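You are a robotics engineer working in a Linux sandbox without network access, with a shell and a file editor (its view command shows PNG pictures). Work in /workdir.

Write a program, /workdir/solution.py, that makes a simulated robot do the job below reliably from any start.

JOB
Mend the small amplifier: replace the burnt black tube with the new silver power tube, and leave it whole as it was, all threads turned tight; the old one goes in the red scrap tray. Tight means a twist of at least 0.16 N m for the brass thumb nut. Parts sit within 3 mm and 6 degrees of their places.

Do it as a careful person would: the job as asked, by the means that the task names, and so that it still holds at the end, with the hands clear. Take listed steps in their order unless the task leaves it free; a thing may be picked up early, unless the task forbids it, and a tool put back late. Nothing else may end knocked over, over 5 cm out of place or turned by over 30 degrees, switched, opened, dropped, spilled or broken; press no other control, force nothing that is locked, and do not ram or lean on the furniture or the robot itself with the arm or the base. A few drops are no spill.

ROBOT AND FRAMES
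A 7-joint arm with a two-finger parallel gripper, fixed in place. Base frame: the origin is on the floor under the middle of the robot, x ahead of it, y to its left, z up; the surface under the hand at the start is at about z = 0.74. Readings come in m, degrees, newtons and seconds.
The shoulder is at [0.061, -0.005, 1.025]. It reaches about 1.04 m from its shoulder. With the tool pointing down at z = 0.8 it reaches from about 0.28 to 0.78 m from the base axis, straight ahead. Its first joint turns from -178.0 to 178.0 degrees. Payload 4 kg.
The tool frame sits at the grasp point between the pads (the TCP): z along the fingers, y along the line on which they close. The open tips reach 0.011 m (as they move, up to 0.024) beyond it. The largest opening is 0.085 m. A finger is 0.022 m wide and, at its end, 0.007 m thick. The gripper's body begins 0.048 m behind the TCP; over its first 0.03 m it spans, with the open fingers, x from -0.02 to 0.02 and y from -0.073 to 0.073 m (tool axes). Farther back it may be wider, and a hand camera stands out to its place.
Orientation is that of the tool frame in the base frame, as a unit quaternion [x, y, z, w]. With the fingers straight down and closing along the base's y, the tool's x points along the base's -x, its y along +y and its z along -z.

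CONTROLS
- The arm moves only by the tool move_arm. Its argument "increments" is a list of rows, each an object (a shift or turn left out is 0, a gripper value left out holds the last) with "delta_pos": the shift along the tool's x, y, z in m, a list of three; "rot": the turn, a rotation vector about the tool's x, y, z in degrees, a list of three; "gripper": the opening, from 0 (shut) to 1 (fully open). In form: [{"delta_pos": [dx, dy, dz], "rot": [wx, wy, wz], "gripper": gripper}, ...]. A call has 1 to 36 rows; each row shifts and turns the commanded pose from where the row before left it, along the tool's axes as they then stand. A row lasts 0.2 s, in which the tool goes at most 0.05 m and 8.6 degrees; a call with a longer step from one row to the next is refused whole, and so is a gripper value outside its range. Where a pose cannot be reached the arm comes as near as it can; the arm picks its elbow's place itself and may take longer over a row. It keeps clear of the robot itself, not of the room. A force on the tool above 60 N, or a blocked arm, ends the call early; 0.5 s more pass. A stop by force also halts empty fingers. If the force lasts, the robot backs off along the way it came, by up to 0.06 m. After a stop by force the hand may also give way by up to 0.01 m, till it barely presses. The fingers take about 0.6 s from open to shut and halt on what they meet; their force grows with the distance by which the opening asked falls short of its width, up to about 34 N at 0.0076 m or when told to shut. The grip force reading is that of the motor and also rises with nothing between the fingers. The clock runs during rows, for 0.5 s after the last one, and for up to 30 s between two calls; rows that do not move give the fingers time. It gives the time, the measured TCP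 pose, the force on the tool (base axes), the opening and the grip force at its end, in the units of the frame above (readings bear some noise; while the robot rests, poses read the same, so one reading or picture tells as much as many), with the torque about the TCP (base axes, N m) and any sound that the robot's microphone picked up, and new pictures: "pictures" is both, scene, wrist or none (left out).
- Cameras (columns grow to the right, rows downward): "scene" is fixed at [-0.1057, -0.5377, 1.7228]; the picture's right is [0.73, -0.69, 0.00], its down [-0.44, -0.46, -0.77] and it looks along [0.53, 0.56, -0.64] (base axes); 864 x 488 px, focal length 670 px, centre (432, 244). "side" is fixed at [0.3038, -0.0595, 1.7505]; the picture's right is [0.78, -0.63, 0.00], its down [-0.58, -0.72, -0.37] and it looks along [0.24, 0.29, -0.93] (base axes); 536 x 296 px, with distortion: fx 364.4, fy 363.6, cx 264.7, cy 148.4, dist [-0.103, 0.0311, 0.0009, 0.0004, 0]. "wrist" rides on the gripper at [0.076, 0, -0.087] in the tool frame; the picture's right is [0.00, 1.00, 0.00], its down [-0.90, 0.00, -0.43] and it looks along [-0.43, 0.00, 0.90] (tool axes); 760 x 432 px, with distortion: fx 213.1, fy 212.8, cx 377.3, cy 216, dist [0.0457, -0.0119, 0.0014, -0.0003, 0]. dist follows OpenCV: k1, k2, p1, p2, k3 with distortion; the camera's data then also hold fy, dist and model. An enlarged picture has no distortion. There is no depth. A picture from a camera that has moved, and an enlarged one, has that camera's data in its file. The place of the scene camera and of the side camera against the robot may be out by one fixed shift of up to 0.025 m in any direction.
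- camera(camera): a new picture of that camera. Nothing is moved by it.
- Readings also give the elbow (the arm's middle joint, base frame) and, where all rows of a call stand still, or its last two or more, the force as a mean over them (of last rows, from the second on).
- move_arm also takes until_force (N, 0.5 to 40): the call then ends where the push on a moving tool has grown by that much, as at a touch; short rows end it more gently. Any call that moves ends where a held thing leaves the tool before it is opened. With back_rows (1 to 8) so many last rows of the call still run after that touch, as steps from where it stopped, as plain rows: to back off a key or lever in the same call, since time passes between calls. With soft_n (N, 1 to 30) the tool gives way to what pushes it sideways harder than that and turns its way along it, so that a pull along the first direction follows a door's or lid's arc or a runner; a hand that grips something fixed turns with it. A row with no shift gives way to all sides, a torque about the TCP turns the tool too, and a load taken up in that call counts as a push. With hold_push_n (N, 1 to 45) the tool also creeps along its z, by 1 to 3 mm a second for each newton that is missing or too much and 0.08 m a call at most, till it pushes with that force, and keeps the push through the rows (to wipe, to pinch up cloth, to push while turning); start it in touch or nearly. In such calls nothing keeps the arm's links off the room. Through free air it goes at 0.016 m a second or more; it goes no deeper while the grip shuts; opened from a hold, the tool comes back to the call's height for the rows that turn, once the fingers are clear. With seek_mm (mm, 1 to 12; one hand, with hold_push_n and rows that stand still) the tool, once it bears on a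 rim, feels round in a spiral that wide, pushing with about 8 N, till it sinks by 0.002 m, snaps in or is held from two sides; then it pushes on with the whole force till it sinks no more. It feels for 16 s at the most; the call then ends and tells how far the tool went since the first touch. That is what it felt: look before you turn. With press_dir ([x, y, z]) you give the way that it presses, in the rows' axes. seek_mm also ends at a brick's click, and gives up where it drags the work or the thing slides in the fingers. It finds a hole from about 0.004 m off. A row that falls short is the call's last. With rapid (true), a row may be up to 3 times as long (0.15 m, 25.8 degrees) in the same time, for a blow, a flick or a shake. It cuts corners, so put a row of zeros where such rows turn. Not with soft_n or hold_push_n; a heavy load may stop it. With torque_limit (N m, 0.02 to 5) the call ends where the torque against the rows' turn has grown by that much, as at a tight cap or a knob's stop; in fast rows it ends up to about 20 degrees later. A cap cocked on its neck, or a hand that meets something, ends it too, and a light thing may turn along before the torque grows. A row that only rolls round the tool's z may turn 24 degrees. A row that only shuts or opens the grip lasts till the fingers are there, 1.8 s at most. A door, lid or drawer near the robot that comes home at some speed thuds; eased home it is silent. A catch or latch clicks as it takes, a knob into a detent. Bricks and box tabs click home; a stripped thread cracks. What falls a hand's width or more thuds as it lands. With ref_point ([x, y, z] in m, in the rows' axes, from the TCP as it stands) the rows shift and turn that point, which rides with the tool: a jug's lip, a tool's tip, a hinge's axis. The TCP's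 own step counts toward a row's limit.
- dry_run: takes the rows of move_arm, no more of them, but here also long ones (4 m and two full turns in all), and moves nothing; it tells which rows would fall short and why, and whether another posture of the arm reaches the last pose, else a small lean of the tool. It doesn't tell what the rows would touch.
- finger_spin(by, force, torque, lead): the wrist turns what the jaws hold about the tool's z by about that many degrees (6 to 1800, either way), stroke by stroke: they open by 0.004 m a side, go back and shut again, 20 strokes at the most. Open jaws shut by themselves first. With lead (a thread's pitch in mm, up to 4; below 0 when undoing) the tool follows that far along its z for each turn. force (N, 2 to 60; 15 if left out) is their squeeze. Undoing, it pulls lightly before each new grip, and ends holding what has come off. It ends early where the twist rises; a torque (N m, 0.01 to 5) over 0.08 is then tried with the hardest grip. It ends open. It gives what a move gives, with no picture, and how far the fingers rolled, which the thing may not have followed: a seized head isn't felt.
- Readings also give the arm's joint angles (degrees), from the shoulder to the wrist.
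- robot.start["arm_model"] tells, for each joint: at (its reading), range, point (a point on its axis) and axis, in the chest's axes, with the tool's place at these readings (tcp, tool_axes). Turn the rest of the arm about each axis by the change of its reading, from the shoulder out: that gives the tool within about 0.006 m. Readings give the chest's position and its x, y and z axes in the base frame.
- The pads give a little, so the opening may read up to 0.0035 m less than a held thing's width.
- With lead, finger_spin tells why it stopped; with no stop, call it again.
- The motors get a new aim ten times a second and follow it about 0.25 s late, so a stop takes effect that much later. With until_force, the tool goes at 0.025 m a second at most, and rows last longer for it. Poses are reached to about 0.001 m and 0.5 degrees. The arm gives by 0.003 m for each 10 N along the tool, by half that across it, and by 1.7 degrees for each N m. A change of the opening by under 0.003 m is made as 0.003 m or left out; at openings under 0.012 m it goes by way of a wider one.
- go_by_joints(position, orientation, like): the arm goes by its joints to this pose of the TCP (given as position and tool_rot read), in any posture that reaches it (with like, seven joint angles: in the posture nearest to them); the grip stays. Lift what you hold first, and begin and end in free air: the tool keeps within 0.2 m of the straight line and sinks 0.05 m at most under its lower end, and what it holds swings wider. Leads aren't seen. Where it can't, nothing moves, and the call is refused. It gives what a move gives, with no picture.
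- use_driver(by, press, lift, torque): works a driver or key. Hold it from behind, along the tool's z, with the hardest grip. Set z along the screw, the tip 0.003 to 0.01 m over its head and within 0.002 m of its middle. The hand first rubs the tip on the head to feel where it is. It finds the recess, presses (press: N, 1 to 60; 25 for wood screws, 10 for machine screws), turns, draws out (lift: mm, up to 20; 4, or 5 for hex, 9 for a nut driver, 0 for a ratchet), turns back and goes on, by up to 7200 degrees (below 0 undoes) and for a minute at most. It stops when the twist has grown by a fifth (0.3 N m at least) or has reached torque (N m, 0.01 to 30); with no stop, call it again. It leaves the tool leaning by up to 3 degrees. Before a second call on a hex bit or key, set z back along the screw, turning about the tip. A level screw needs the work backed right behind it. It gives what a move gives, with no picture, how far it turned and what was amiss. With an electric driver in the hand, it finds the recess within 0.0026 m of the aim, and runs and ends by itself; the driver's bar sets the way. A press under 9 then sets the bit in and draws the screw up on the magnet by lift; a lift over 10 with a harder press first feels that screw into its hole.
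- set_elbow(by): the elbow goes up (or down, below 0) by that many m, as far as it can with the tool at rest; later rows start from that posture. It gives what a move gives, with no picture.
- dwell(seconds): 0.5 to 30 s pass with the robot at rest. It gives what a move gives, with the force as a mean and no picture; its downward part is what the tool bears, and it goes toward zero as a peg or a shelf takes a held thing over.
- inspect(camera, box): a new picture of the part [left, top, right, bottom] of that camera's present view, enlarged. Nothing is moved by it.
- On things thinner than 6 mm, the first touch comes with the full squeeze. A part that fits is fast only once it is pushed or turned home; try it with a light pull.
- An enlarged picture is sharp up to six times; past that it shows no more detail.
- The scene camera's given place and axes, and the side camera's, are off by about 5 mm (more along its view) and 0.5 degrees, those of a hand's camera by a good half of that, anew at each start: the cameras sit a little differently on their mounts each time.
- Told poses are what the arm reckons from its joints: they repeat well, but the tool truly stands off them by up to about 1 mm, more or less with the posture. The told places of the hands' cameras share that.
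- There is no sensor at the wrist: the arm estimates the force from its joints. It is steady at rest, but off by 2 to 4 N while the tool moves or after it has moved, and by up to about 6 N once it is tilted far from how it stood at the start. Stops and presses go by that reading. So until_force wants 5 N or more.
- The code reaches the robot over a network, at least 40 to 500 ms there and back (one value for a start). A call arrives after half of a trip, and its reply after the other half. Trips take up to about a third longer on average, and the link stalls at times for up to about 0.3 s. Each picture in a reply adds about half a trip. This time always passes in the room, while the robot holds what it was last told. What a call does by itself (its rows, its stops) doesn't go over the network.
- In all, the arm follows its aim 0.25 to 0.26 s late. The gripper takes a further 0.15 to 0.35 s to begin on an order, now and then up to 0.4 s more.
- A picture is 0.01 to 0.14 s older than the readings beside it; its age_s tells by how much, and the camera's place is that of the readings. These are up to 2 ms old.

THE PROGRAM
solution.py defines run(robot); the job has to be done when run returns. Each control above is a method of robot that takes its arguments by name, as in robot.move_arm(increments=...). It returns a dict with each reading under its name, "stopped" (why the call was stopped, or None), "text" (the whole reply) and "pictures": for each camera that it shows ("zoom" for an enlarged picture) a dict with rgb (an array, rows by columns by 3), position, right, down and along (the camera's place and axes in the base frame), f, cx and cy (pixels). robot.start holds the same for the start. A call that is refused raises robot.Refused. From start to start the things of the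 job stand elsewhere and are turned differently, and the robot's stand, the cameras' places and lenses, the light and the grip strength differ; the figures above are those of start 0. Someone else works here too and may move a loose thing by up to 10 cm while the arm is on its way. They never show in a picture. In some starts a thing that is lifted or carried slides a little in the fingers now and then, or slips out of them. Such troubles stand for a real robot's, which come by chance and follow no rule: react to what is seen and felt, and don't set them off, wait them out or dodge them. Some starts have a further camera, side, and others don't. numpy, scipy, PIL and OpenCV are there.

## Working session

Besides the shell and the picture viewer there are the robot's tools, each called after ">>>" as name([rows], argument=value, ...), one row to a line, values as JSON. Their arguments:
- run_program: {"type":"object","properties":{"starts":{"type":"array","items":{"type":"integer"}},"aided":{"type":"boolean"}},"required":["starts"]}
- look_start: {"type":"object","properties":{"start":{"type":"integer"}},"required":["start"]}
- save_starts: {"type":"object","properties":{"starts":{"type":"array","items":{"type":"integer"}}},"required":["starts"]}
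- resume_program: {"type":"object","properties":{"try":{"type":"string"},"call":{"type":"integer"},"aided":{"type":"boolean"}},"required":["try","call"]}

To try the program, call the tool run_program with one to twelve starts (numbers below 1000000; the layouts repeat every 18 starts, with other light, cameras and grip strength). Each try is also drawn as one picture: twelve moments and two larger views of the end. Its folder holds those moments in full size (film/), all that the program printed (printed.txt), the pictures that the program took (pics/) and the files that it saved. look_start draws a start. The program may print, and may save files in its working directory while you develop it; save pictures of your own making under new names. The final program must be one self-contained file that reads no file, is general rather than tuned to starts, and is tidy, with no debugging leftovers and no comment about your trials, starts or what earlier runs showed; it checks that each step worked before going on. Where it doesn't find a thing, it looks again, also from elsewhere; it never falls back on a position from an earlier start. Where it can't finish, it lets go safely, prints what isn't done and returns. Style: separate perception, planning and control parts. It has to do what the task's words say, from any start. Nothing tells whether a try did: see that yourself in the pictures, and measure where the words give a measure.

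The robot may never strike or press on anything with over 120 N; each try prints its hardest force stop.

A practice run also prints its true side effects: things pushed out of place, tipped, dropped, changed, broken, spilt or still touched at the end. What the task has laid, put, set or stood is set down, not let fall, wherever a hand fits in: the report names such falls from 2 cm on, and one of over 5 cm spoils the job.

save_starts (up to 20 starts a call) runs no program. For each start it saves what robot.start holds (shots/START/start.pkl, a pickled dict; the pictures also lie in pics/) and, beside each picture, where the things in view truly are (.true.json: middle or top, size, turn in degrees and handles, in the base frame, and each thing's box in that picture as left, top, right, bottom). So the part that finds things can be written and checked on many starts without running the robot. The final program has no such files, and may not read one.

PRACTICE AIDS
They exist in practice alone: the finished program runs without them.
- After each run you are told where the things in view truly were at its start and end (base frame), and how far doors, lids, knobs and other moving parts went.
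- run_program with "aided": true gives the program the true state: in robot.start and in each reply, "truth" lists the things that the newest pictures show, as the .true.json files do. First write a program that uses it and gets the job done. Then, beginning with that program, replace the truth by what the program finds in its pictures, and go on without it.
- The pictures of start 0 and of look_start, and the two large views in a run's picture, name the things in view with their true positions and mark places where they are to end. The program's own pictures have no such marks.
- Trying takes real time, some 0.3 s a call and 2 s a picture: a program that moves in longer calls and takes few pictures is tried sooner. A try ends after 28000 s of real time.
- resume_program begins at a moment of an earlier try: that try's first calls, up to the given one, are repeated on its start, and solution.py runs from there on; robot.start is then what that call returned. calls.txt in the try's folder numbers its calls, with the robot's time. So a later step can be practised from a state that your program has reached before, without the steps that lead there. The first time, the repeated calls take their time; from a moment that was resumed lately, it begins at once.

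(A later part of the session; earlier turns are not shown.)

```bash
cd /workdir; ls; wc -l src/*; cat src/00_head.py src/10_shapes.py src/20_vision.py
```

```text
build.py
exp
mont.py
pics
runs
shots
solution.py
src
src_v1
start0
tmp
  146 src/00_head.py
  114 src/10_shapes.py
  241 src/20_vision.py
   78 src/25_sight.py
  329 src/30_planning.py
  125 src/40_control.py
  601 src/50_job.py
  121 src/90_dev.py
 1755 total
"""Replace the burnt tube of the small amplifier.

The nuts come off and are laid on the cage, the cage goes onto the board and the keeper bar onto the
edge of the chassis. The black tube goes into the scrap tray, the silver one into its socket, and the
rest goes back on in reverse order.

Lengths are in metres and angles in degrees. A pose is a 4 x 4 matrix. The amplifier's own frame
lies on the board under the middle of the cage: x to its back, y to its left, z up.
"""
import functools
import itertools
from typing import NamedTuple

import cv2
import numpy as np
from scipy.optimize import least_squares
from scipy.spatial.transform import Rotation

# ======================================================================================
# Dimensions
# ======================================================================================

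BENCH_LEVEL, BOARD_THICKNESS = 0.74, 0.007
BOARD_LEVEL = BENCH_LEVEL + BOARD_THICKNESS
BOARD_X, BOARD_Y = (-0.18, 0.16), (-0.28, 0.26)     # the board in the amplifier's frame
CHASSIS_TOP, SOCKET_TOP, KEEPER_TOP, CAGE_TOP, STUD_TOP, NUT_TOP = 0.05, 0.064, 0.136, 0.142, 0.153, 0.154
STUD_Y, SOCKET_Y = 0.058, 0.026
PITCH, THREAD = 0.001, 0.0056                       # a nut's way per turn, and the least that it goes in all
SPIGOT, TUBE_LENGTH, TUBE_RADIUS = 0.012, 0.071, 0.016
TUBE_MIDDLE, TUBE_GRIP = 0.03, 0.036                # where it balances and where it is held, from the foot of its base
TRAY_FLOOR = 0.004
CAMERA = np.array([[0.0, -0.902, -0.432, 0.076],    # the hand camera in the tool frame
                   [1.0, 0.0, 0.0, 0.0],
                   [0.0, -0.432, 0.902, -0.087],
                   [0.0, 0.0, 0.0, 1.0]])
FULL_OPENING = 0.085
UP = np.array([0.0, 0.0, 1.0])


class Trouble(Exception):
    """A step did not work."""


# ======================================================================================
# Geometry
# ======================================================================================

def pose_of(position=(0, 0, 0), axes=np.eye(3)):
    pose = np.eye(4)
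    pose[:3, :3], pose[:3, 3] = axes, position
    return pose


def frame(position=(0, 0, 0), yaw=0.0, pitch=0.0):
    return pose_of(position, Rotation.from_euler('ZY', [yaw, pitch], degrees=True).as_matrix())


def motion(step):
    """The pose of a shift and a rotation vector; several steps give several poses."""
    step = np.asarray(step, float)
    poses = np.zeros(step.shape[:-1] + (4, 4))
    poses[..., :3, :3] = Rotation.from_rotvec(step[..., 3:], degrees=True).as_matrix()
    poses[..., :3, 3], poses[..., 3, 3] = step[..., :3], 1.0
    return poses


def step_between(start, end):
    """The shift and rotation vector, in the axes of start, that lead to end."""
    change = np.linalg.inv(start) @ end
    return np.r_[change[:3, 3], Rotation.from_matrix(change[:3, :3]).as_rotvec(degrees=True)]


def shifted(pose, offset):
    return pose_of(pose[:3, 3] + offset, pose[:3, :3])


def raised(pose, height):
    return shifted(pose, height * UP)


def carry(pose, points):
    """Points given in a pose's frame, seen from outside it."""
    return points @ np.swapaxes(pose[..., :3, :3], -1, -2) + pose[..., None, :3, 3]


def spot(pose, *point):
    return pose[:3, :3] @ point + pose[:3, 3]


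def yaw_of(pose):
    return np.degrees(np.arctan2(pose[1, 0], pose[0, 0]))


def wrap(angle):
    return (angle + 180.0) % 360.0 - 180.0


def tool_pose(position, heading, lean=0.0):
    """The tool pointing down, its camera looking toward heading, its body leaning that way by lean."""
    return frame(position, heading) @ frame(pitch=180.0 + lean)


def stance_of(pose):
    """The heading and the lean of a tool pose."""
    heading = np.degrees(np.arctan2(-pose[0, 1], pose[1, 1]))
    ahead = frame(yaw=heading)[:3, 0]
    return heading, np.degrees(np.arctan2(-pose[:3, 2] @ ahead, -pose[2, 2]))


def corners(low, high):
    return np.array(list(itertools.product(*zip(low, high))))


def prism(x_range, polygon, gap=None):
    """Points on a prism along x over a polygon in y and z: its corners, or all over it, gap apart."""
    polygon = np.array(polygon, float)
    if gap is None:
        return np.array([(x, *corner) for x in x_range for corner in polygon])
    rim = np.vstack([np.linspace(a, b, int(np.linalg.norm(b - a) / gap) + 1, endpoint=False)
                     for a, b in zip(polygon, np.roll(polygon, -1, axis=0))])
    middle = polygon.mean(axis=0)
    shares = np.arange(0, 1, 2 * gap / np.ptp(polygon, axis=0).min())[1:]
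    ends = [(x, *point) for x in x_range for share in shares for point in middle + share * (rim[::2] - middle)]
    return np.array([(x, *point) for x in np.linspace(*x_range, int(np.ptp(x_range) / gap) + 2) for point in rim] + ends)


def oblong(y_range, z_range):
    return [(y_range[0], z_range[0]), (y_range[1], z_range[0]), (y_range[1], z_range[1]), (y_range[0], z_range[1])]


def hand_parts(opening):
    """The hand as prisms in the tool frame: those that its camera sees, and those farther back."""
    swing = 0.0376 - (FULL_OPENING - opening) / 2
    y, z = opening / 2, np.sqrt(0.0571 ** 2 - swing ** 2) - 0.032     # the inner corner of a finger tip
    finger = [(0.011, oblong((y, y + 0.0075), (z - 0.0375, z))),
              (0.008, [(y + 0.0075, z - 0.008), (y + 0.014, z - 0.012), (y + 0.016, z - 0.03), (y + 0.0075, z - 0.03)]),
              (0.0135, [(y + 0.002, z - 0.03), (y + 0.016, z - 0.03), (y + 0.032, z - 0.047), (y + 0.03, z - 0.057), (y + 0.002, z - 0.05)]),
              (0.0195, [(y + 0.002, z - 0.04), (y + 0.013, z - 0.04), (0.022, -0.08), (0.007, -0.075)]),
              (0.0135, [(y + 0.02, z - 0.05), (y + 0.032, z - 0.047), (0.069, -0.065 - swing / 2), (0.045, -0.09), (0.03, -0.085)])]
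    front = [((-half, half), np.array(polygon) * (side, 1)) for half, polygon in finger for side in (-1, 1)]
    front.append(((-0.03, 0.03), oblong((-0.038, 0.038), (-0.1, -0.057))))
    back = [((-0.042, 0.042), oblong((-0.042, 0.042), (-0.2, -0.09))), ((-0.045, 0.045), oblong((-0.06, 0.06), (-0.36, -0.2))),
            ((0.06, 0.1), oblong((-0.016, 0.016), (-0.135, -0.08))), ((0.035, 0.085), oblong((-0.046, 0.046), (-0.175, -0.135))),
            ((-0.055, -0.035), oblong((-0.018, 0.018), (-0.125, -0.085)))]
    return front, back


# ======================================================================================
# Perception: what the parts look like
# ======================================================================================

FAINT, LIKELY, SURE = 0.35, 0.55, 0.95      # levels of likeness between a shape and a picture


def arc(radius, count, centre=(0, 0, 0), start=0.0, end=360.0):
    """Edge points along a level circle: rows of position and tangent."""
    angle = np.radians(start + (np.arange(count) + 0.5) * (end - start) / count)
    cos, sin, zero = np.cos(angle), np.sin(angle), np.zeros(count)
    return np.c_[np.c_[cos, sin, zero] * radius + centre, -sin, cos, zero]


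def cylinder(radius, heights):
    return np.vstack([arc(radius, 16, (0, 0, z))[:, :3] for z in heights])


def line(start, end, count):
    start, end = np.array(start, float), np.array(end, float)
    share = (np.arange(count)[:, None] + 0.5) / count
    return np.c_[start + share * (end - start), np.tile((end - start) / np.linalg.norm(end - start), (count, 1))]


def rectangle(length, width, gap, corner=0.0, centre=(0, 0, 0)):
    """Edge points, gap apart, along the straight parts of a level rectangle."""
    x, y, sides = length / 2, width / 2, []
    for sign in (-1, 1):
        sides.append(line((corner - x, sign * y, 0), (x - corner, sign * y, 0), round(length / gap)))
        sides.append(line((sign * x, corner - y, 0), (sign * x, y - corner, 0), round(1.5 * width / gap)))
    return np.vstack(sides) + np.r_[centre, 0, 0, 0]


class Shape:
    """A part's edges and coloured patches in its own frame, whose origin is the middle of its top.

    rest is the origin's height over what the part lies on, period the turn after which it looks the
    same, bounds a box around it. A patch is a colour, points that have it and points that do not.
    play is how far it may slide along its x and z and swivel between the pads; likely is the least
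    likeness that counts.
    """

    def __init__(self, name, edges, rest, period, bounds, patches=(), play=(0, 0.014, 0), likely=LIKELY):
        self.name, self.edges, self.rest, self.period = name, np.vstack(edges), rest, period
        self.bounds, self.patches, self.play, self.likely = bounds, patches, play, likely

    def outline(self, eye):
        return self.edges

    def skin(self):
        x, y, z = zip(*self.bounds)
        return prism(x, oblong(y, z), 0.007) if self.period else cylinder(x[1], z)


class TubeShape(Shape):
    """A tube: x runs from the foot of the base toward the dome. Its outline depends on the view."""

    def __init__(self, name):
        dome = np.radians(np.linspace(10, 86, 14))
        along = np.r_[np.linspace(-0.008, -0.004, 5), np.linspace(0.002, 0.015, 9), np.linspace(0.021, 0.051, 11)]
        self.along = np.r_[along, 0.053 + 0.018 * np.sin(dome)]
        self.radius = np.r_[[0.004] * 5, [0.016] * 9, [0.015] * 11, 0.015 * np.cos(dome)]
        self.slope = np.r_[np.zeros(25), -0.015 / 0.018 * np.tan(dome)]
        base = np.array([(x, y, 0.012) for x in (0.004, 0.008, 0.013) for y in (-0.009, -0.003, 0.003, 0.009)])
        around = np.array([(x, y, 0) for x in (0.004, 0.012) for y in (-0.024, 0.024)])
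        glass = np.vstack([base + (0.02, 0, 0), base + (0.045, 0, 0)])
        super().__init__(name, [np.zeros((0, 6))], TUBE_RADIUS, 360, ((-SPIGOT, -0.016, -0.016), (TUBE_LENGTH, 0.016, 0.016)),
                         [('brown', base, around), ('brown', base, glass)], (0.014, 0.014, 0), 0.75)

    def skin(self):
        profile = [(-SPIGOT, 0.004), (0.0, TUBE_RADIUS), *zip(self.along, self.radius)]
        return np.vstack([arc(radius, 16, (0, 0, x))[:, [2, 0, 1]] for x, radius in profile])

    def outline(self, eye):
        toward = np.arctan2(eye[2], eye[1])
        grazing = (self.radius - self.slope * (self.along - eye[0])) / np.hypot(eye[1], eye[2])
        seen, edges = np.abs(grazing) < 1, []
        for sign in (-1, 1):
            angle = toward + sign * np.arccos(grazing[seen])
            ring = np.c_[np.cos(angle), np.sin(angle)]
            points = np.c_[self.along[seen], ring * self.radius[seen, None]]
            tangents = np.cross(np.c_[-self.slope[seen], ring], points - eye)
            edges.append(np.c_[points, tangents / np.linalg.norm(tangents, axis=1)[:, None]])
        for x in (0.0, 0.017):
            rim = arc(TUBE_RADIUS, 14, (0, 0, x), np.degrees(toward) - 70, np.degrees(toward) + 70)
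            edges.append(rim[:, [2, 0, 1, 5, 3, 4]])
        return np.vstack(edges)


def holes(radius, count, x, z=0.0):
    return np.vstack([arc(radius, count, (sign * x, 0, z)) for sign in (-1, 1)])


NUT = Shape('nut', [arc(0.0117, 32), arc(0.0035, 16)], 0.012, 0, ((-0.012, -0.012, -0.012), (0.012, 0.012, 0)),
            [('brass', arc(0.008, 16)[:, :3], arc(0.019, 16)[:, :3])])
CAGE = Shape('cage', [rectangle(0.148, 0.048, 0.005), holes(0.004, 14, STUD_Y)], 0.092, 180,
             ((-0.074, -0.024, -0.092), (0.074, 0.024, 0)), play=(0, 0.014, 15))
KEEPER = Shape('keeper bar', [rectangle(0.136, 0.034, 0.005, 0.008), holes(0.00375, 14, STUD_Y), holes(0.01325, 20, SOCKET_Y)],
               0.008, 180, ((-0.068, -0.017, -0.008), (0.068, 0.017, 0)),
               [('orange', rectangle(0.125, 0.026, 0.008)[:, :3], rectangle(0.15, 0.05, 0.008)[:, :3])], (0, 0.014, 24), 0.7)
TRAY = Shape('scrap tray', [rectangle(0.11, 0.075, 0.005, 0.006)], 0.03, 180, ((-0.055, -0.0375, -0.03), (0.055, 0.0375, 0)),
             [('red', rectangle(0.1, 0.065, 0.008)[:, :3], rectangle(0.125, 0.09, 0.008)[:, :3])], likely=0.7)
STAND = Shape('tube stand', [arc(0.022, 36), arc(0.0045, 12)], 0.014, 0, ((-0.0225, -0.0225, -0.014), (0.0225, 0.0225, 0)),
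              [('wood', arc(0.014, 16)[:, :3], arc(0.04, 16)[:, :3])])
TUBE = TubeShape('tube')
STUD = Shape('stud', [arc(0.0022, 20), arc(0.003, 20, (0, 0, -0.0008))], 0.0, 0, None)
LID = Shape('cage with its nuts', [rectangle(0.048, 0.148, 0.005, 0.0, (0, 0, CAGE_TOP - NUT_TOP))]
            + [arc(0.0117, 28, (0, y, 0)) for y in (-STUD_Y, STUD_Y)], NUT_TOP, 180, None,
            [('brass', arc(0.008, 12, (0, y, 0))[:, :3], arc(0.022, 12, (0, y, 0))[:, :3]) for y in (-STUD_Y, STUD_Y)], likely=0.8)

# Colours as hue and least saturation in the plane of log(red / green) and log(green / blue).
COLOURS = {'red': (8, 0.5), 'brown': (18, 0.25), 'orange': (45, 0.5), 'brass': (76, 0.5), 'wood': (66, 0.3)}


# ======================================================================================
# Perception: finding shapes in pictures
# ======================================================================================

def grid(half, cell):
    """Points in the x-y plane, in rows and columns of 2 * half + 1 around the origin."""
    steps = np.arange(-half, half + 1) * cell
    return np.stack(np.broadcast_arrays(steps[None, :], steps[:, None], 0.0), -1)


def edge_field(image, blur=1.0):
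    """Per pixel the edge's direction as a doubled-angle vector, of length near 1 on a clear edge."""
    level = cv2.GaussianBlur(np.log(image + 15.0), (0, 0), blur)
    level += 1.5 * (level - level.mean(axis=2, keepdims=True))
    gx, gy = cv2.Sobel(level, -1, 1, 0), cv2.Sobel(level, -1, 0, 1)
    xx, yy, xy = (gx * gx).sum(axis=2), (gy * gy).sum(axis=2), (gx * gy).sum(axis=2)
    floor = 4.0 * np.median(xx + yy) + 0.02
    return np.dstack([xx - yy, 2 * xy]) / (xx + yy + floor)[..., None]


def colour_map(image, colour):
    """Per pixel how much it has a colour, from 0 to 1."""
    level = np.log(cv2.GaussianBlur(image, (0, 0), 1.0) + 6.0)
    a, b = level[..., 0] - level[..., 1], level[..., 1] - level[..., 2]
    hue, saturation = COLOURS[colour]
    off = wrap(np.degrees(np.arctan2(b, a)) - hue)
    return np.exp(-(off / 22.0) ** 4) * np.clip(2.0 * np.hypot(a, b) / saturation - 1.0, 0, 1)


class Picture:
    """A picture with its camera. For the hand camera, mount corrects the told pose."""

    def __init__(self, data, mount=np.eye(4), opening=None):
        self.image = np.asarray(data['rgb'], np.float32)
        axes = Rotation.from_matrix(np.array([data['right'], data['down'], data['along']]).T).as_matrix()
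        self.told = pose_of(data['position'], axes)
        self.pose = self.told @ mount
        self.focal = np.array([data['f'], data.get('fy', data['f'])])
        self.centre = np.array([data['cx'], data['cy']])
        self.dist = data.get('dist')
        self.size = np.array(self.image.shape[1::-1])
        self.clear = np.zeros(self.image.shape[:2], np.uint8)
        self.clear[3:-3, 3:-3] = 1
        self.cache = {}
        if opening is not None:
            tool = self.told @ np.linalg.inv(CAMERA)
            for part in hand_parts(opening)[0]:
                self.hide(carry(tool, prism(*part)))

    def hide(self, points):
        """Leave out what lies behind the hull of some points."""
        cv2.fillConvexPoly(self.clear, cv2.convexHull(self.project(points).round().astype(np.int32)), 0)

    def project(self, points, pose=None):
        pose = self.pose if pose is None else pose
        local = (points - pose[:3, 3]) @ pose[:3, :3]
        flat = np.clip(local[..., :2] / np.maximum(local[..., 2:], 1e-3), -20, 20)
        if self.dist is not None:
            k1, k2, p1, p2, k3 = self.dist
            x, y = flat[..., 0], flat[..., 1]
            r2 = np.minimum(x * x + y * y, 4.5)
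            gain = 1 + r2 * (k1 + r2 * (k2 + r2 * k3))
            flat = np.stack([x * gain + 2 * p1 * x * y + p2 * (r2 + 2 * x * x),
                             y * gain + p1 * (r2 + 2 * y * y) + 2 * p2 * x * y], -1)
        return flat * self.focal + self.centre

    def scale(self, point):
        """Pixels per metre at a point."""
        return self.focal[0] / max((point - self.pose[:3, 3]) @ self.pose[:3, 2], 1e-3)

    def sample(self, layer, pixels):
        """The values of a layer at pixels, and whether these are in plain view."""
        at = np.clip(np.rint(pixels), 0, self.size - 1).astype(int)
        return layer[at[..., 1], at[..., 0]], self.clear[at[..., 1], at[..., 0]] > 0

    def layer(self, kind, spread=0.0):
        """The edge field or a colour map, made once."""
        key = kind, round(spread)
        if key not in self.cache:
            if kind == 'edges':
                self.cache[key] = edge_field(self.image, 1.0 + 0.7 * key[1])
            else:
                self.cache[key] = colour_map(self.image, kind)
        return self.cache[key]

    def outline(self, shape, pose):
        return shape.outline(spot(np.linalg.inv(pose), *self.pose[:3, 3]))

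    def trace(self, edges, poses):
        """Pixels and unit normals of edge points."""
        pixels = self.project(carry(poses, edges[:, :3]))
        along = self.project(carry(poses, edges[:, :3] + 1e-4 * edges[:, 3:])) - pixels
        along /= np.linalg.norm(along, axis=-1, keepdims=True) + 1e-12
        return pixels, along[..., ::-1] * (-1, 1)

    def top_view(self, plane, reach, cell):
        """The x-y plane of a pose as a square picture (columns along x, rows along y), what is clear in it, and its points."""
        points = carry(plane, grid(round(reach / cell), cell))
        pixels = self.project(points).astype(np.float32)
        image = cv2.GaussianBlur(self.image, (0, 0), max(0.4 * cell * self.scale(plane[:3, 3]), 0.3))
        return (cv2.remap(image, pixels, None, cv2.INTER_LINEAR, borderMode=cv2.BORDER_REPLICATE),
                cv2.remap(self.clear, pixels, None, cv2.INTER_NEAREST).astype(np.float32), points)


def likeness(picture, shape, poses, spread=0.0):
    """How well a shape shows at each of some similar poses: about 1 for clear edges all round."""
    pixels, normals = picture.trace(picture.outline(shape, poses[len(poses) // 2]), poses)
    field, seen = picture.sample(picture.layer('edges', spread), pixels)
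    nx, ny = normals[..., 0], normals[..., 1]
    support = seen * (field[..., 0] * (nx * nx - ny * ny) + field[..., 1] * 2 * nx * ny)
    score = support.sum(-1) / np.maximum(seen.sum(-1), 0.6 * seen.shape[-1])
    for colour, *places in shape.patches:
        for sign, points in zip((1, -1), places):
            values, seen = picture.sample(picture.layer(colour), picture.project(carry(poses, points)))
            score += sign * 0.5 / len(shape.patches) * (values * seen).sum(-1) / np.maximum(seen.sum(-1), 1)
    return score


def sweep(picture, shape, pose, spans, gap):
    """The best pose on a grid around a guess; spans are its half widths, gap its step as a length."""
    lever = np.abs(picture.outline(shape, pose)[:, :3]).max()
    gaps = [gap] * 3 + [np.degrees(gap / lever)] * 3
    grids = [np.linspace(-span, span, 2 * int(np.ceil(span / step)) + 1) for span, step in zip(spans, gaps)]
    poses = pose @ motion(np.stack(np.meshgrid(*grids, indexing='ij'), -1).reshape(-1, 6))
    spread = min(0.6 * gap * picture.scale(pose[:3, 3]), 5.0)
    chunks = np.array_split(poses, len(poses) // 2000 + 1)
    return poses[np.concatenate([likeness(picture, shape, chunk, spread) for chunk in chunks]).argmax()]


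def scan(picture, shape, ground, reach, cell=0.0015, count=3):
    """The likeliest poses of a shape that lies anywhere on a square of ground, given by its middle's pose."""
    plane = raised(ground, shape.rest)
    eye = spot(np.linalg.inv(plane), *picture.pose[:3, 3])

    def flattened(points, turn):
        points = carry(turn, points)
        return eye[:2] + (points[:, :2] - eye[:2]) * (eye[2] / (eye[2] - points[:, 2:]))

    stencils = []
    colours = sorted({patch[0] for patch in shape.patches})
    for yaw in np.arange(0, shape.period or 1, 5):
        turn = frame(yaw=yaw)
        edges = shape.outline(eye @ turn[:3, :3])
        at = flattened(edges[:, :3], turn)
        along = flattened(edges[:, :3] + 1e-4 * edges[:, 3:], turn) - at
        angle = 2 * np.arctan2(along[:, 1], along[:, 0])
        marks = [(at, 0, -np.cos(angle)), (at, 1, -np.sin(angle))]
        for colour, *places in shape.patches:
            marks += [(flattened(points, turn), 2 + colours.index(colour), sign * 0.5 / len(shape.patches))
                      for sign, points in zip((1, -1), places)]
        stencils.append((yaw, marks))
    half = int(max(np.abs(mark[0]).max() for _, marks in stencils for mark in marks) / cell) + 1
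    image, clear, points = picture.top_view(plane, reach + half * cell, cell)
    layers = np.dstack([edge_field(image)] + [colour_map(image, colour) for colour in colours]) * clear[..., None]
    scores = []
    for _, marks in stencils:
        kernel = np.zeros((2 * half + 1, 2 * half + 1, layers.shape[2]), np.float32)
        for at, channel, weight in marks:
            columns, rows = np.rint(at / cell).astype(int).T + half
            np.add.at(kernel[..., channel], (rows, columns), weight / len(at))
        scores.append(cv2.matchTemplate(layers, kernel, cv2.TM_CCORR))
    best, which, poses = np.max(scores, axis=0), np.argmax(scores, axis=0), []
    for _ in range(count):
        row, column = np.unravel_index(best.argmax(), best.shape)
        poses.append(frame(points[row + half, column + half], yaw_of(plane) + stencils[which[row, column]][0]))
        cv2.circle(best, (int(column), int(row)), int(0.012 / cell), -1, -1)
    return poses


def nearest_edges(picture, pixels, normals, window):
    """For each pixel the distance along its normal to the likeliest edge, and a weight for it."""
    offsets = np.arange(-window - 1.5, window + 1.51, 0.5)
    sideways = normals[:, None, None, ::-1] * (-1, 1) * np.array([-1.5, 0, 1.5])[:, None]
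    at = pixels[:, None, None] + offsets[:, None, None] * normals[:, None, None] + sideways
    at = at.reshape(len(pixels), -1, 2).astype(np.float32)
    profile = cv2.remap(picture.image, at, None, cv2.INTER_LINEAR, borderMode=cv2.BORDER_REPLICATE)
    profile = profile.reshape(len(pixels), len(offsets), 3, 3).mean(axis=2)
    change = profile[:, 4:] + profile[:, 3:-1] - profile[:, 1:-3] - profile[:, :-4]
    change = np.linalg.norm(change + 1.5 * (change - change.mean(axis=2, keepdims=True)), axis=2)
    contrast = change / (profile[:, 2:-2].mean(axis=2) + 30.0)
    peaks = (change[:, 1:-1] >= change[:, :-2]) & (change[:, 1:-1] >= change[:, 2:])
    clarity = contrast[:, 1:-1] / (contrast[:, 1:-1] + 0.4)
    best = (peaks * clarity * np.exp(-(offsets[3:-3] / window) ** 2)).argmax(axis=1)
    rows = np.arange(len(pixels))
    before, peak, after = (change[rows, best + k] for k in range(3))
    offset = offsets[3:-3][best] + 0.25 * (before - after) / np.minimum(before - 2 * peak + after, -1e-6)
    return np.clip(offset, -window, window), (peaks * clarity)[rows, best] * picture.sample(picture.clear, pixels)[1]


def refine(picture, shape, pose, freedom, slack=0.0015):
    """Draw a shape's outline onto the picture's edges; freedom is how far each coordinate may stray."""
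    freedom = np.array(freedom, float)
    free, step = np.flatnonzero(freedom), np.zeros(6)
    probes = np.diag([1e-4] * 3 + [0.1] * 3)[free]
    widest = np.clip(slack * picture.scale(pose[:3, 3]), 3.0, 14.0)
    for window in np.geomspace(widest, 2.0, 7):
        current = pose @ motion(step)
        edges = picture.outline(shape, current)
        pixels, normals = picture.trace(edges, current)
        offsets, weights = nearest_edges(picture, pixels, normals, window)
        moved = picture.project(carry(pose @ motion(step + probes), edges[:, :3]))
        slopes = ((moved - pixels) * normals).sum(-1).T / probes.sum(axis=1) * freedom[free]
        change = np.zeros(len(free))
        for _ in range(4):
            trust = weights / (1 + ((offsets - slopes @ change) / (0.35 * window)) ** 2)
            change = np.linalg.solve(slopes.T @ (trust[:, None] * slopes) + np.eye(len(free)),
                                     slopes.T @ (trust * offsets) - step[free] / freedom[free])
        step[free] += change * freedom[free]
    return pose @ motion(step)


def rate(picture, shape, pose):
    return float(likeness(picture, shape, pose[None])[0])


def find_board(pictures):
    """The amplifier's frame, roughly, from the blue board with its paler surround."""
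    cell, blue, seen = 0.006, 0.0, 0.0
    for picture in pictures:
        image, clear, points = picture.top_view(frame((0.45, 0.0, BOARD_LEVEL)), 1.1, cell)
        level = np.log(image + 6.0)
        tint = level[..., 2] - level[..., 0]
        weight = clear * (image.mean(axis=2) > 45) * (np.abs(level[..., 0] - level[..., 1]) < 0.25)
        tint -= np.percentile(tint[weight > 0], 70) if weight.any() else 0.0
        blue, seen = blue + weight * np.clip(tint / 0.12 + 0.7, -1, 1) - 0.5 * (clear - weight), seen + clear
    blue = (blue / np.maximum(seen, 1)).astype(np.float32)
    half = int(0.4 / cell)
    centres = points[half:-half, half:-half]
    best = (-1.0, None)
    for yaw in np.arange(-120, 121, 3):
        x, y, _ = np.moveaxis(grid(half, cell) @ frame(yaw=yaw)[:3, :3], -1, 0)
        outside = np.maximum(np.abs(x - np.mean(BOARD_X)) - np.ptp(BOARD_X) / 2, np.abs(y - np.mean(BOARD_Y)) - np.ptp(BOARD_Y) / 2)
        inner, outer = (outside < 0) & ((x < -0.06) | (np.abs(y) > 0.12)), (outside > 0) & (outside < 0.04)
        score = cv2.matchTemplate(blue, (inner / inner.sum() - outer / outer.sum()).astype(np.float32), cv2.TM_CCORR)
        score[centres @ frame(yaw=yaw)[:3, 0] < 0.25] = -1
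        at = np.unravel_index(score.argmax(), score.shape)
        if score[at] > best[0]:
            best = (float(score[at]), frame(centres[at], yaw))
    return best[1]
```

```bash
cd /workdir; cat src/25_sight.py; cat tmp/t7.py
```

```text
LYING = (0.01, 0.01, 0, 0, 0, 5)             # how far a fit may stray: a thing that lies level,
AFLOAT = (0.003, 0.003, 0.003, 0, 0, 0)      # one whose height is not known,
HELD = (0.002, 0.001, 0, 0, 0, 1.0)          # and one that has kept its place in the fingers


def best_fit(picture, shape, guesses, freedom, slack=0.002):
    """The best of the fits from several guesses, and its likeness."""
    if not shape.period:
        freedom = (*freedom[:5], 0)
    fits = [refine(picture, shape, guess, freedom, slack) for guess in guesses]
    return max(((fit, rate(picture, shape, fit)) for fit in fits), key=lambda found: found[1])


def find_near(picture, shape, pose, reach=0.008, freedom=LYING):
    """A shape close to where it is expected."""
    spans = (reach, reach, 0, 0, 0, 600 * reach if shape.period else 0)
    return best_fit(picture, shape, [sweep(picture, shape, pose, spans, max(reach / 8, 0.0005))], freedom)


def find_around(picture, shape, grounds, reach, allowed=lambda pose: True):
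    """A shape lying on any of some squares of ground; None if there is no place for it."""
    guesses = [pose for ground in grounds for pose in scan(picture, shape, ground, reach) if allowed(pose)]
    return best_fit(picture, shape, guesses, LYING, 0.003) if guesses else (None, 0.0)


def find_in_fingers(picture, shape, pose):
    """A held shape: about where it was if that fits as well, else wherever it has slid between the pads."""
    kept, kept_score = best_fit(picture, shape, [pose], HELD)
    spans = np.array([shape.play[0], 0, shape.play[1], 0, shape.play[2], 0])
    freedom = spans / 3 + (0, HELD[1], 0, 0, 0, HELD[5])
    fits = [best_fit(picture, shape, [guess], freedom) for guess in (pose, sweep(picture, shape, pose, spans, 0.0015))]
    slid, slid_score = max(fits, key=lambda fit: fit[1] - 12 * way_between(shape, pose, fit[0]))
    drift = min(abs(step_between(pose, kept)[0]) / 0.0015, 1.5) ** 2
    if kept_score - 0.15 * drift > slid_score - 0.1 - 12 * way_between(shape, pose, slid):
        return kept, kept_score
    return slid, slid_score


def way_between(shape, start, end):
    return np.linalg.norm(carry(start, shape.skin()) - carry(end, shape.skin()), axis=1).mean()


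def calibrate(sightings, amplifier):
    """The hand camera's mounting error and the amplifier's frame, from nuts seen in many pictures.

    A sighting is a picture, a nut's place in the amplifier's frame and the pixel of its middle.
    """
    spread = np.array([0.003] * 3 + [0.4] * 3 + [0.05, 0.05, 0.001, 10.0])

    def unpack(values):
        values = values * spread
        return motion(values[:6]), amplifier @ frame(values[6:9], values[9])

    def misses(values):
        mount, pose = unpack(values)
        return np.array([(picture.project(spot(pose, *place), picture.told @ mount) - pixel) / picture.scale(spot(pose, *place))
                         for picture, place, pixel in sightings])

    def costs(values):
        return np.r_[misses(values).ravel() / 0.0003, values]

    values = least_squares(costs, np.zeros(10), loss='soft_l1', f_scale=2.0, diff_step=1e-4).x
    return (*unpack(values), float(np.median(np.linalg.norm(misses(values), axis=1))))


def dome_brightness(picture, tube):
    """How bright the top of a tube looks."""
    points = np.vstack([arc(radius, 12, (0, 0, TUBE_LENGTH - 0.001))[:, [2, 0, 1]] for radius in (0.002, 0.004, 0.006)])
    return float(np.median(picture.sample(picture.image, picture.project(carry(tube, points)))[0]))


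def covered_share(picture, tray):
    """How much of the tray's inside looks black rather than red."""
    pixels = picture.project(carry(tray, grid(9, 0.005)[4:-4].reshape(-1, 3) + (0, 0, -0.012)))
    red, seen = picture.sample(picture.layer('red'), pixels)
    brightness = picture.sample(picture.image, pixels)[0].max(axis=1)
    return float((seen & (red < 0.5) & (brightness < 0.6 * np.percentile(brightness, 75))).sum() / max(seen.sum(), 1))
exec(open('/workdir/tmp/dv.py').read())
for run in ('015_start1','015_start2','015_start3','015_start26','011_start28','011_start29','011_start30','011_start31','011_start32','011_start4','011_start5','011_start7'):
    L=runlog(run); E=[e for e in L['events'] if e['shape']=='scrap tray']; e=E[0]; print(run,round(covered_share(evpic(L,e),e['pose']),2),end=' ')
    if run[:3]=='015':
        st=[s for s in L['states'] if s['index']==9][0]; print('filled',round(covered_share(Picture(data(L['pic'][st['calls']]),st['mount'],0.085),E[-1]['pose']),2),end=';')
print()
# in-hand refits
import collections
for run in sorted(glob.glob('runs/015_*'))+sorted(glob.glob('runs/013_*'))+['runs/011_start7']:
    L=runlog(run[5:]); out=[]
    for e in L['events']:
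        if e['f']!='find_in_fingers': continue
        sh=SH[e['shape']]; p,s=find_in_fingers(evpic(L,e),sh,e['args'][0]); w=way_between(sh,p,e['pose'])
        if w>0.0008:
            c=lambda q: spot(q,*np.mean(sh.bounds,axis=0)); T=[np.array(t['centre']) for t in e['truth'] if 'centre' in t]; t=min(T,key=lambda t:np.linalg.norm(t-c(p)))
            R=e['amp'][:3,:3].T
            print(run[5:],e['n'],sh.name,'old',(step_between(e['args'][0],e['pose'])*[1e3,1e3,1e3,1,1,1]).round(1)[[0,2,4]],'%.2f'%e['score'],(R@(c(e['pose'])-t)*1e3).round(1),'new',(step_between(e['args'][0],p)*[1e3,1e3,1e3,1,1,1]).round(1)[[0,2,4]],'%.2f'%s,(R@(c(p)-t)*1e3).round(1))
```

```bash
cd /workdir; sed -n 1,330p src/50_job.py
```

```text
# ======================================================================================
# The job: looking about
# ======================================================================================

ATTEMPTS = 4
WIDE_BERTH, NARROW_BERTH = 0.014, 0.006     # how far the hand and its load keep off things on their way
# Views are x, y, z, heading and lean of the tool in the amplifier's frame.
OVERVIEWS = [(-0.04, -0.01, 0.31, -180), (-0.08, -0.17, 0.24, -180), (-0.08, 0.15, 0.24, -180), (-0.12, -0.05, 0.27, -90), (-0.12, 0.05, 0.27, -270)]
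TOP_VIEWS = [(0, 0, 0.26, -180), (0, 0, 0.2, -180), (0, 0, 0.2, -270), (0, 0, 0.245, -270, -40),
             (0, 0, 0.26, -90), (0, 0, 0.245, -90, -40), (0, 0, 0.2, -90)]


class Survey:
    """Keeps track of the things, and takes the hand camera to where it sees them."""

    def __init__(self, robot):
        self.robot, self.arm = robot, Arm(robot)
        self.camera, self.layout = Camera(robot, self.arm), Layout(Kinematics(robot.start))
        self.nuts = {1: Thing('left nut', NUT, 0.0235), -1: Thing('right nut', NUT, 0.0235)}
        self.tubes = {1: Thing('left tube', TUBE, 0.0295), -1: Thing('right tube', TUBE, 0.0295)}
        self.cage, self.keeper = Thing('cage', CAGE, 0.048), Thing('keeper bar', KEEPER, 0.0335)
        self.new_tube, self.tray, self.stand = Thing('silver tube', TUBE, 0.0295), Thing('scrap tray', TRAY), Thing('stand', STAND)
        self.layout.things = [*self.nuts.values(), *self.tubes.values(), self.cage, self.keeper, self.new_tube, self.tray, self.stand]
        self.mounted = set()            # the things that sit on their studs or in their sockets
        self.held = self.grip = None    # the thing in the fingers, and its pose in the tool frame
        self.burnt_side = None          # 1 for the left, -1 for the right

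    def seat(self, thing):
        """The pose of a part in its place on the amplifier."""
        for side in (1, -1):
            if thing is self.nuts[side]:
                return self.layout.at(0, side * STUD_Y, NUT_TOP)
            if thing is self.tubes[side]:
                return self.layout.at(0, side * SOCKET_Y, SOCKET_TOP, -90 * side, -90)
        return self.layout.at(0, 0, CAGE_TOP if thing is self.cage else KEEPER_TOP, -90)

    def enter_parts(self):
        self.mounted = {*self.nuts.values(), *self.tubes.values(), self.cage, self.keeper}
        for thing in self.mounted:
            thing.pose = self.seat(thing)

    def bulk(self, opening=None):
        """Points on the hand and its load, in the tool frame."""
        points = [hand_skin(round(width, 3)) for width in (self.arm.opening, opening) if width is not None]
        return np.vstack(points + ([carry(self.grip, self.held.skin)] if self.held else []))

    def travel(self, target, opening=None, berth=WIDE_BERTH):
        """Take the hand and its load over everything to a target."""
        self.arm.raise_elbow()
        self.arm.aim = self.arm.pose
        path = self.layout.path(self.arm.pose, self.arm.joints[6], target, self.bulk(opening), berth)
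        self.arm.move(path[:1] + ([] if opening is None else [opening]) + path[1:], pace=0.022 if self.held else 0.035)

    def view_from(self, *view):
        opening = None if self.held else FULL_OPENING
        target = self.layout.within_reach(self.layout.tool_at(*view))
        self.travel(raised(target, self.layout.lift(target, self.bulk(opening), NARROW_BERTH, self.layout.blocks())), opening)

    def view_over(self, thing):
        x, y, z = self.layout.local(thing.pose)[:3, 3]
        self.view_from(x - 0.03, y, z + 0.09, -180)

    def find_amplifier(self):
        """Look down from near the robot, first where the first pictures suggest, until the nuts show."""
        guess = find_board([Picture(data, opening=self.arm.opening if name == 'wrist' else None)
                            for name, data in self.robot.start['pictures'].items()])
        first = np.clip(np.degrees(np.arctan2(guess[1, 3], guess[0, 3])), -50, 50)
        for bearing in (first, first / 3, -45, 0, 35):
            ahead = frame((0, 0, BOARD_LEVEL), bearing)
            lookout = ahead @ tool_pose((0.47, 0, 0.37), -180, 32)
            self.arm.go_by_joints(lookout, self.layout.kinematics.solve(lookout))
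            rough, _ = find_around(self.camera.wide(), LID, [ahead @ frame((0.6, 0, 0))], 0.25)
            lid, score = find_near(self.camera.of(LID, rough, 0.04), LID, rough)
            if score > LID.likely:
                away = lid[:3, 0] @ lid[:3, 3] > 0
                self.layout.amplifier = frame((*lid[:2, 3], BOARD_LEVEL), yaw_of(lid) + (0 if away else 180))
                self.enter_parts()
                return
        raise Trouble('the amplifier was not found')

    def measure_amplifier(self):
        """See the nuts from all sides, which tells both the amplifier's place and the camera's."""
        sightings, miss = [], np.inf
        for view in TOP_VIEWS:
            self.view_from(*view)
            lid = self.layout.at(0, 0, NUT_TOP)
            picture = self.camera.of(LID, lid, 0.004)
            lid, _ = find_near(picture, LID, lid, 0.01, (0.01, 0.01, 0.005, 0, 0, 5))
            for side in (1, -1):
                nut, score = find_near(picture, NUT, lid @ frame((0, side * STUD_Y, 0)), 0.002, AFLOAT)
                if score > LIKELY:
                    sightings.append((picture, (0, side * STUD_Y, NUT_TOP), picture.project(nut[:3, 3])))
            if len(sightings) >= 2:
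                self.camera.mount, self.layout.amplifier, miss = calibrate(sightings, raised(lid, BOARD_LEVEL - lid[2, 3]))
        if len(sightings) < 8 or miss > 0.001:
            raise Trouble('the nuts were not seen well enough')
        self.enter_parts()

    def fit_lying(self, picture, thing, pose):
        """The pose of a thing that lies near a guess, and its likeness."""
        pose, score = find_near(picture, thing.shape, pose, 0.012)
        return find_near(picture, TUBE, self.layout.settled(thing, pose)) if thing.shape is TUBE else (pose, score)

    def pick_out(self, picture, thing):
        """The likeliest pose of a loose thing in an overview, and its likeness."""
        def allowed(pose):
            return self.layout.rests(thing, pose) and self.layout.in_view(picture.pose[:3, 3], thing, pose)

        grounds = [self.layout.at(x, y, 0) for x in (-0.13, 0.07) for y in (-0.22, -0.01, 0.2)]
        if thing.shape in (NUT, KEEPER, TUBE):
            grounds.append(self.layout.at(0.03, 0, CHASSIS_TOP))
        if thing.shape is NUT and self.cage.pose is not None:
            grounds.append(self.cage.pose)
        pose, score = find_around(picture, thing.shape, grounds, 0.11, allowed)
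        return self.fit_lying(picture, thing, pose) if score > LIKELY and thing.shape is TUBE else (pose, score)

    def search(self, things):
        """Look over the whole board, from further places as long as a thing has not shown clearly."""
        scores = {thing: thing.shape.likely for thing in things}
        for thing in things:
            thing.pose = None
        for view in OVERVIEWS:
            self.view_from(*view)
            picture = self.camera.close(carry(self.layout.amplifier, corners(*np.transpose([BOARD_X, BOARD_Y, (0, 0)]))), 0.05)
            for thing in things:
                pose, score = self.pick_out(picture, thing) if scores[thing] < SURE else (None, 0.0)
                if score > scores[thing]:
                    thing.pose, scores[thing] = pose, score
            if min(scores.values()) >= SURE:
                break
        for thing in things:
            if thing.pose is None and thing is not self.stand:
                raise Trouble(f'the {thing.name} was not found')

    def confirm(self, thing):
        """Look again at a thing below the hand. True if it is still where it was thought to be."""
        before = thing.pose
        pose, score = self.fit_lying(self.camera.of(thing.shape, before, 0.018), thing, before)
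        if score > thing.shape.likely:
            thing.pose = pose
            return np.linalg.norm(pose[:3, 3] - before[:3, 3]) < 0.005
        if thing not in self.mounted:
            thing.pose = None
        return thing in self.mounted

    def find_stud(self, side):
        """The tip of a stud, as seen from where the hand is; its reckoned place if it does not show."""
        expected = self.layout.at(0, side * STUD_Y, STUD_TOP)
        pose, score = find_near(self.camera.of(STUD, expected), STUD, expected, 0.003, (0.002, 0.002, 0.0002, 0, 0, 0))
        return pose[:3, 3] if score > FAINT else expected[:3, 3]

    def measure_studs(self, heading):
        """Look at the studs past the held part, and set the amplifier's frame by them."""
        self.view_from(-0.075, 0.055 * np.sin(np.radians(heading)), STUD_TOP + 0.04 + self.held.shape.rest, heading)
        left, right = self.find_stud(1), self.find_stud(-1)
        if abs(np.linalg.norm(left - right) - 2 * STUD_Y) < 0.001:
            middle = np.r_[(left + right)[:2] / 2, self.layout.amplifier[2, 3]]
            self.layout.amplifier = frame(middle, np.degrees(np.arctan2(*(left - right)[1::-1])) - 90)

    def find_burnt_tube(self):
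        for view in TOP_VIEWS[1:]:
            self.view_from(*view)
            picture = self.camera.close(np.vstack([carry(tube.pose, tube.skin) for tube in self.tubes.values()]))
            brightness = {side: dome_brightness(picture, tube.pose) for side, tube in self.tubes.items()}
            side = min(brightness, key=brightness.get)
            if brightness[-side] + 5 > 2 * (brightness[side] + 5):
                self.burnt_side, self.tubes[side].name = side, 'black tube'
                return
        raise Trouble('neither tube looks burnt')

    def tray_is_filled(self):
        if self.tray.pose is None:
            self.search([self.tray])
        self.view_over(self.tray)
        return covered_share(self.camera.of(TRAY, self.tray.pose), self.tray.pose) > 0.12

    def fingers_are_on(self, thing):
        return abs(self.arm.opening - thing.width) < 0.004

    def check_grip(self):
        """Measure how the held thing sits in the fingers, and give its pose."""
        thing, expected = self.held, self.arm.pose @ self.grip
        if not self.fingers_are_on(thing):
            raise Trouble(f'the {thing.name} is not in the fingers')
        pose, score = find_in_fingers(self.camera.of(thing.shape, expected, 0.014), thing.shape, expected)
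        if score > FAINT:
            self.grip = np.linalg.inv(self.arm.pose) @ pose
        return self.arm.pose @ self.grip


# ======================================================================================
# The job: taking, setting down and fitting
# ======================================================================================

HOVER = 0.04            # over a grasp, with the finger tips above the thing
PROBES = [(0, 0), (0, 0), (1, 0), (-1, 0), (0, 1), (0, -1), (1, 1), (-1, -1), (1, -1), (-1, 1), (2, 0), (-2, 0)]


class Handling(Survey):
    """Moves single things."""

    def tool_for(self, pose):
        return pose @ np.linalg.inv(self.grip)

    def hold(self, thing):
        self.held, thing.pose = thing, None
        self.mounted.discard(thing)

    def let_go(self, pose, spare=0.014):
        self.arm.release(self.held.width + spare)
        self.held.pose, self.held = pose, None

    def reach_for(self, thing, grasps, berth):
        """Hover over a thing, following it if it has been moved. Gives the grasp, or None if none has room."""
        for _ in range(ATTEMPTS + 1):
            if thing.pose is None:
                self.search([thing])
            grasp, opening = self.layout.grasp(thing, grasps)
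            if grasp is None:
                return None
            self.travel(raised(thing.pose @ grasp, HOVER), opening, berth)
            self.arm.raise_elbow()
            if self.confirm(thing) and self.layout.has_room(thing, grasp, opening):
                return grasp
        raise Trouble(f'the {thing.name} does not stay in one place')

    def close_on(self, thing, grasp, height=HOVER):
        """Come down from a height over a grasp and shut the fingers."""
        target = thing.pose @ grasp
        self.arm.correct(raised(target, height - 0.006))
        self.arm.correct(raised(target, height - 0.008), 0.4)
        if self.arm.feel(0.008 - height, 9, 0.005):
            raise Trouble(f'the fingers met something over the {thing.name}')
        self.arm.correct(target, 0.4)
        error = step_between(target, self.arm.pose) * (1, 0, 1, 0, 1, 0)
        self.arm.shut()
        if not self.fingers_are_on(thing):
            self.arm.release(thing.width + 0.012)
            raise Trouble(f'the fingers did not close on the {thing.name}')
        self.grip = np.linalg.inv(grasp @ motion(error))
        if not thing.shape.period:
            self.grip = self.grip @ frame(yaw=stance_of(grasp)[0])

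    def draw_up(self, thing, way, force):
        """Lift what the fingers have shut on; leave it where it was if it holds back with more than force."""
        level = self.arm.pose[2, 3]
        if self.arm.feel(way, force, 0.004):
            self.arm.feel(level - self.arm.pose[2, 3], force, 0.004)
            self.arm.release(thing.width + 0.011)
            raise Trouble(f'the {thing.name} did not come up')

    def take_if_room(self, thing, grasps, berth=WIDE_BERTH):
        """Pick up a thing. False if the hand has no room for any of the grasps."""
        grasp = self.reach_for(thing, grasps, berth)
        if grasp is None:
            return False
        self.close_on(thing, grasp)
        self.draw_up(thing, STUD_TOP - KEEPER_TOP + 0.004 + thing.shape.rest if thing in self.mounted else 0.01, 18)
        self.hold(thing)
        self.check_grip()
        return True

    def take(self, thing, favourites=(), berth=WIDE_BERTH):
        if self.held is thing or self.take_if_room(thing, [*favourites, *GRASPS[thing.shape]], berth):
            return
        self.view_over(thing)
        self.confirm(thing)
        raise Trouble(f'the hand has no room around the {thing.name}')

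    def set_down(self, pose, spare=0.014, height=0.02, berth=WIDE_BERTH):
        """Lower the held thing to a pose until it or the finger tips bear there, and let go."""
        self.travel(raised(self.tool_for(pose), height), berth=berth)
        self.check_grip()
        self.arm.correct(raised(self.tool_for(pose), height - 0.003))
        touched = self.arm.feel(0.012 - height, 8, 0.005) or self.arm.feel(-0.017, 5.5)
        if not touched or not self.fingers_are_on(self.held) or (self.arm.pose @ self.grip)[2, 3] > pose[2, 3] + 0.015:
            raise Trouble(f'the {self.held.name} did not come to rest in its place')
        self.let_go(pose, spare)

    def park(self, wish, yaws=(0, 90, -90, 180), next_grasps=()):
        """Set the held thing down on the board, near a wished (x, y)."""
        self.set_down(self.layout.board_place(self.held, [np.linalg.inv(self.grip), *next_grasps], wish, yaws))

    def engage(self, pose, entry, marks):
        """Bring the held part's holes (marks) over the studs and a little way onto them.

        pose is where the part will sit, entry how far above that it first meets a stud.
        """
        for along, across in PROBES:
            self.check_grip()
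            sideways = self.arm.pose[:3, 1]
            target = raised(shifted(pose, 0.0011 * (across * sideways + along * np.cross(sideways, UP))), entry + 0.0015)
            self.arm.home_in(self.tool_for(target), carry(self.grip, marks))
            stopped = self.arm.feel(-0.0055, 6, 0.001)
            sunk = (carry(target, marks) - carry(self.check_grip(), marks))[:, 2].min()
            if sunk > (0.0042 if stopped else 0.0032):
                return
            self.arm.move([raised(self.arm.aim, 0.009)], pace=0.004)
        raise Trouble(f'the {self.held.name} did not go into its place')

    def is_fast(self):
        """Whether the thing in the fingers withstands a light pull. If it does not, it has been lifted."""
        gripping = self.arm.aim
        fast = self.arm.feel(0.008, 7, 0.001)
        if fast:
            self.arm.move([gripping])
        return fast


# ======================================================================================
# The job: its steps
# ======================================================================================

STROKE = 220.0                      # one turn of the wrist on a nut
ADVANCE = PITCH * STROKE / 360      # and the nut's way in it
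TIGHT = 0.27                        # N m asked for, with room for the wrist's rough reading
PUSH_HOME = 26                      # N on a tube


class Job(Handling):

    # ---- the nuts ----

    def rise(self, nut):
        return nut.pose[2, 3] - self.seat(nut)[2, 3]

    def over_stud(self, stud, height, roll):
        """The tool around a stud, its finger tips by height over their lowest; roll counts from the wrist's middle."""
        position = np.r_[stud[:2], self.layout.amplifier[2, 3] + NUT_TOP + NUT_GRASP_HEIGHT + height]
```

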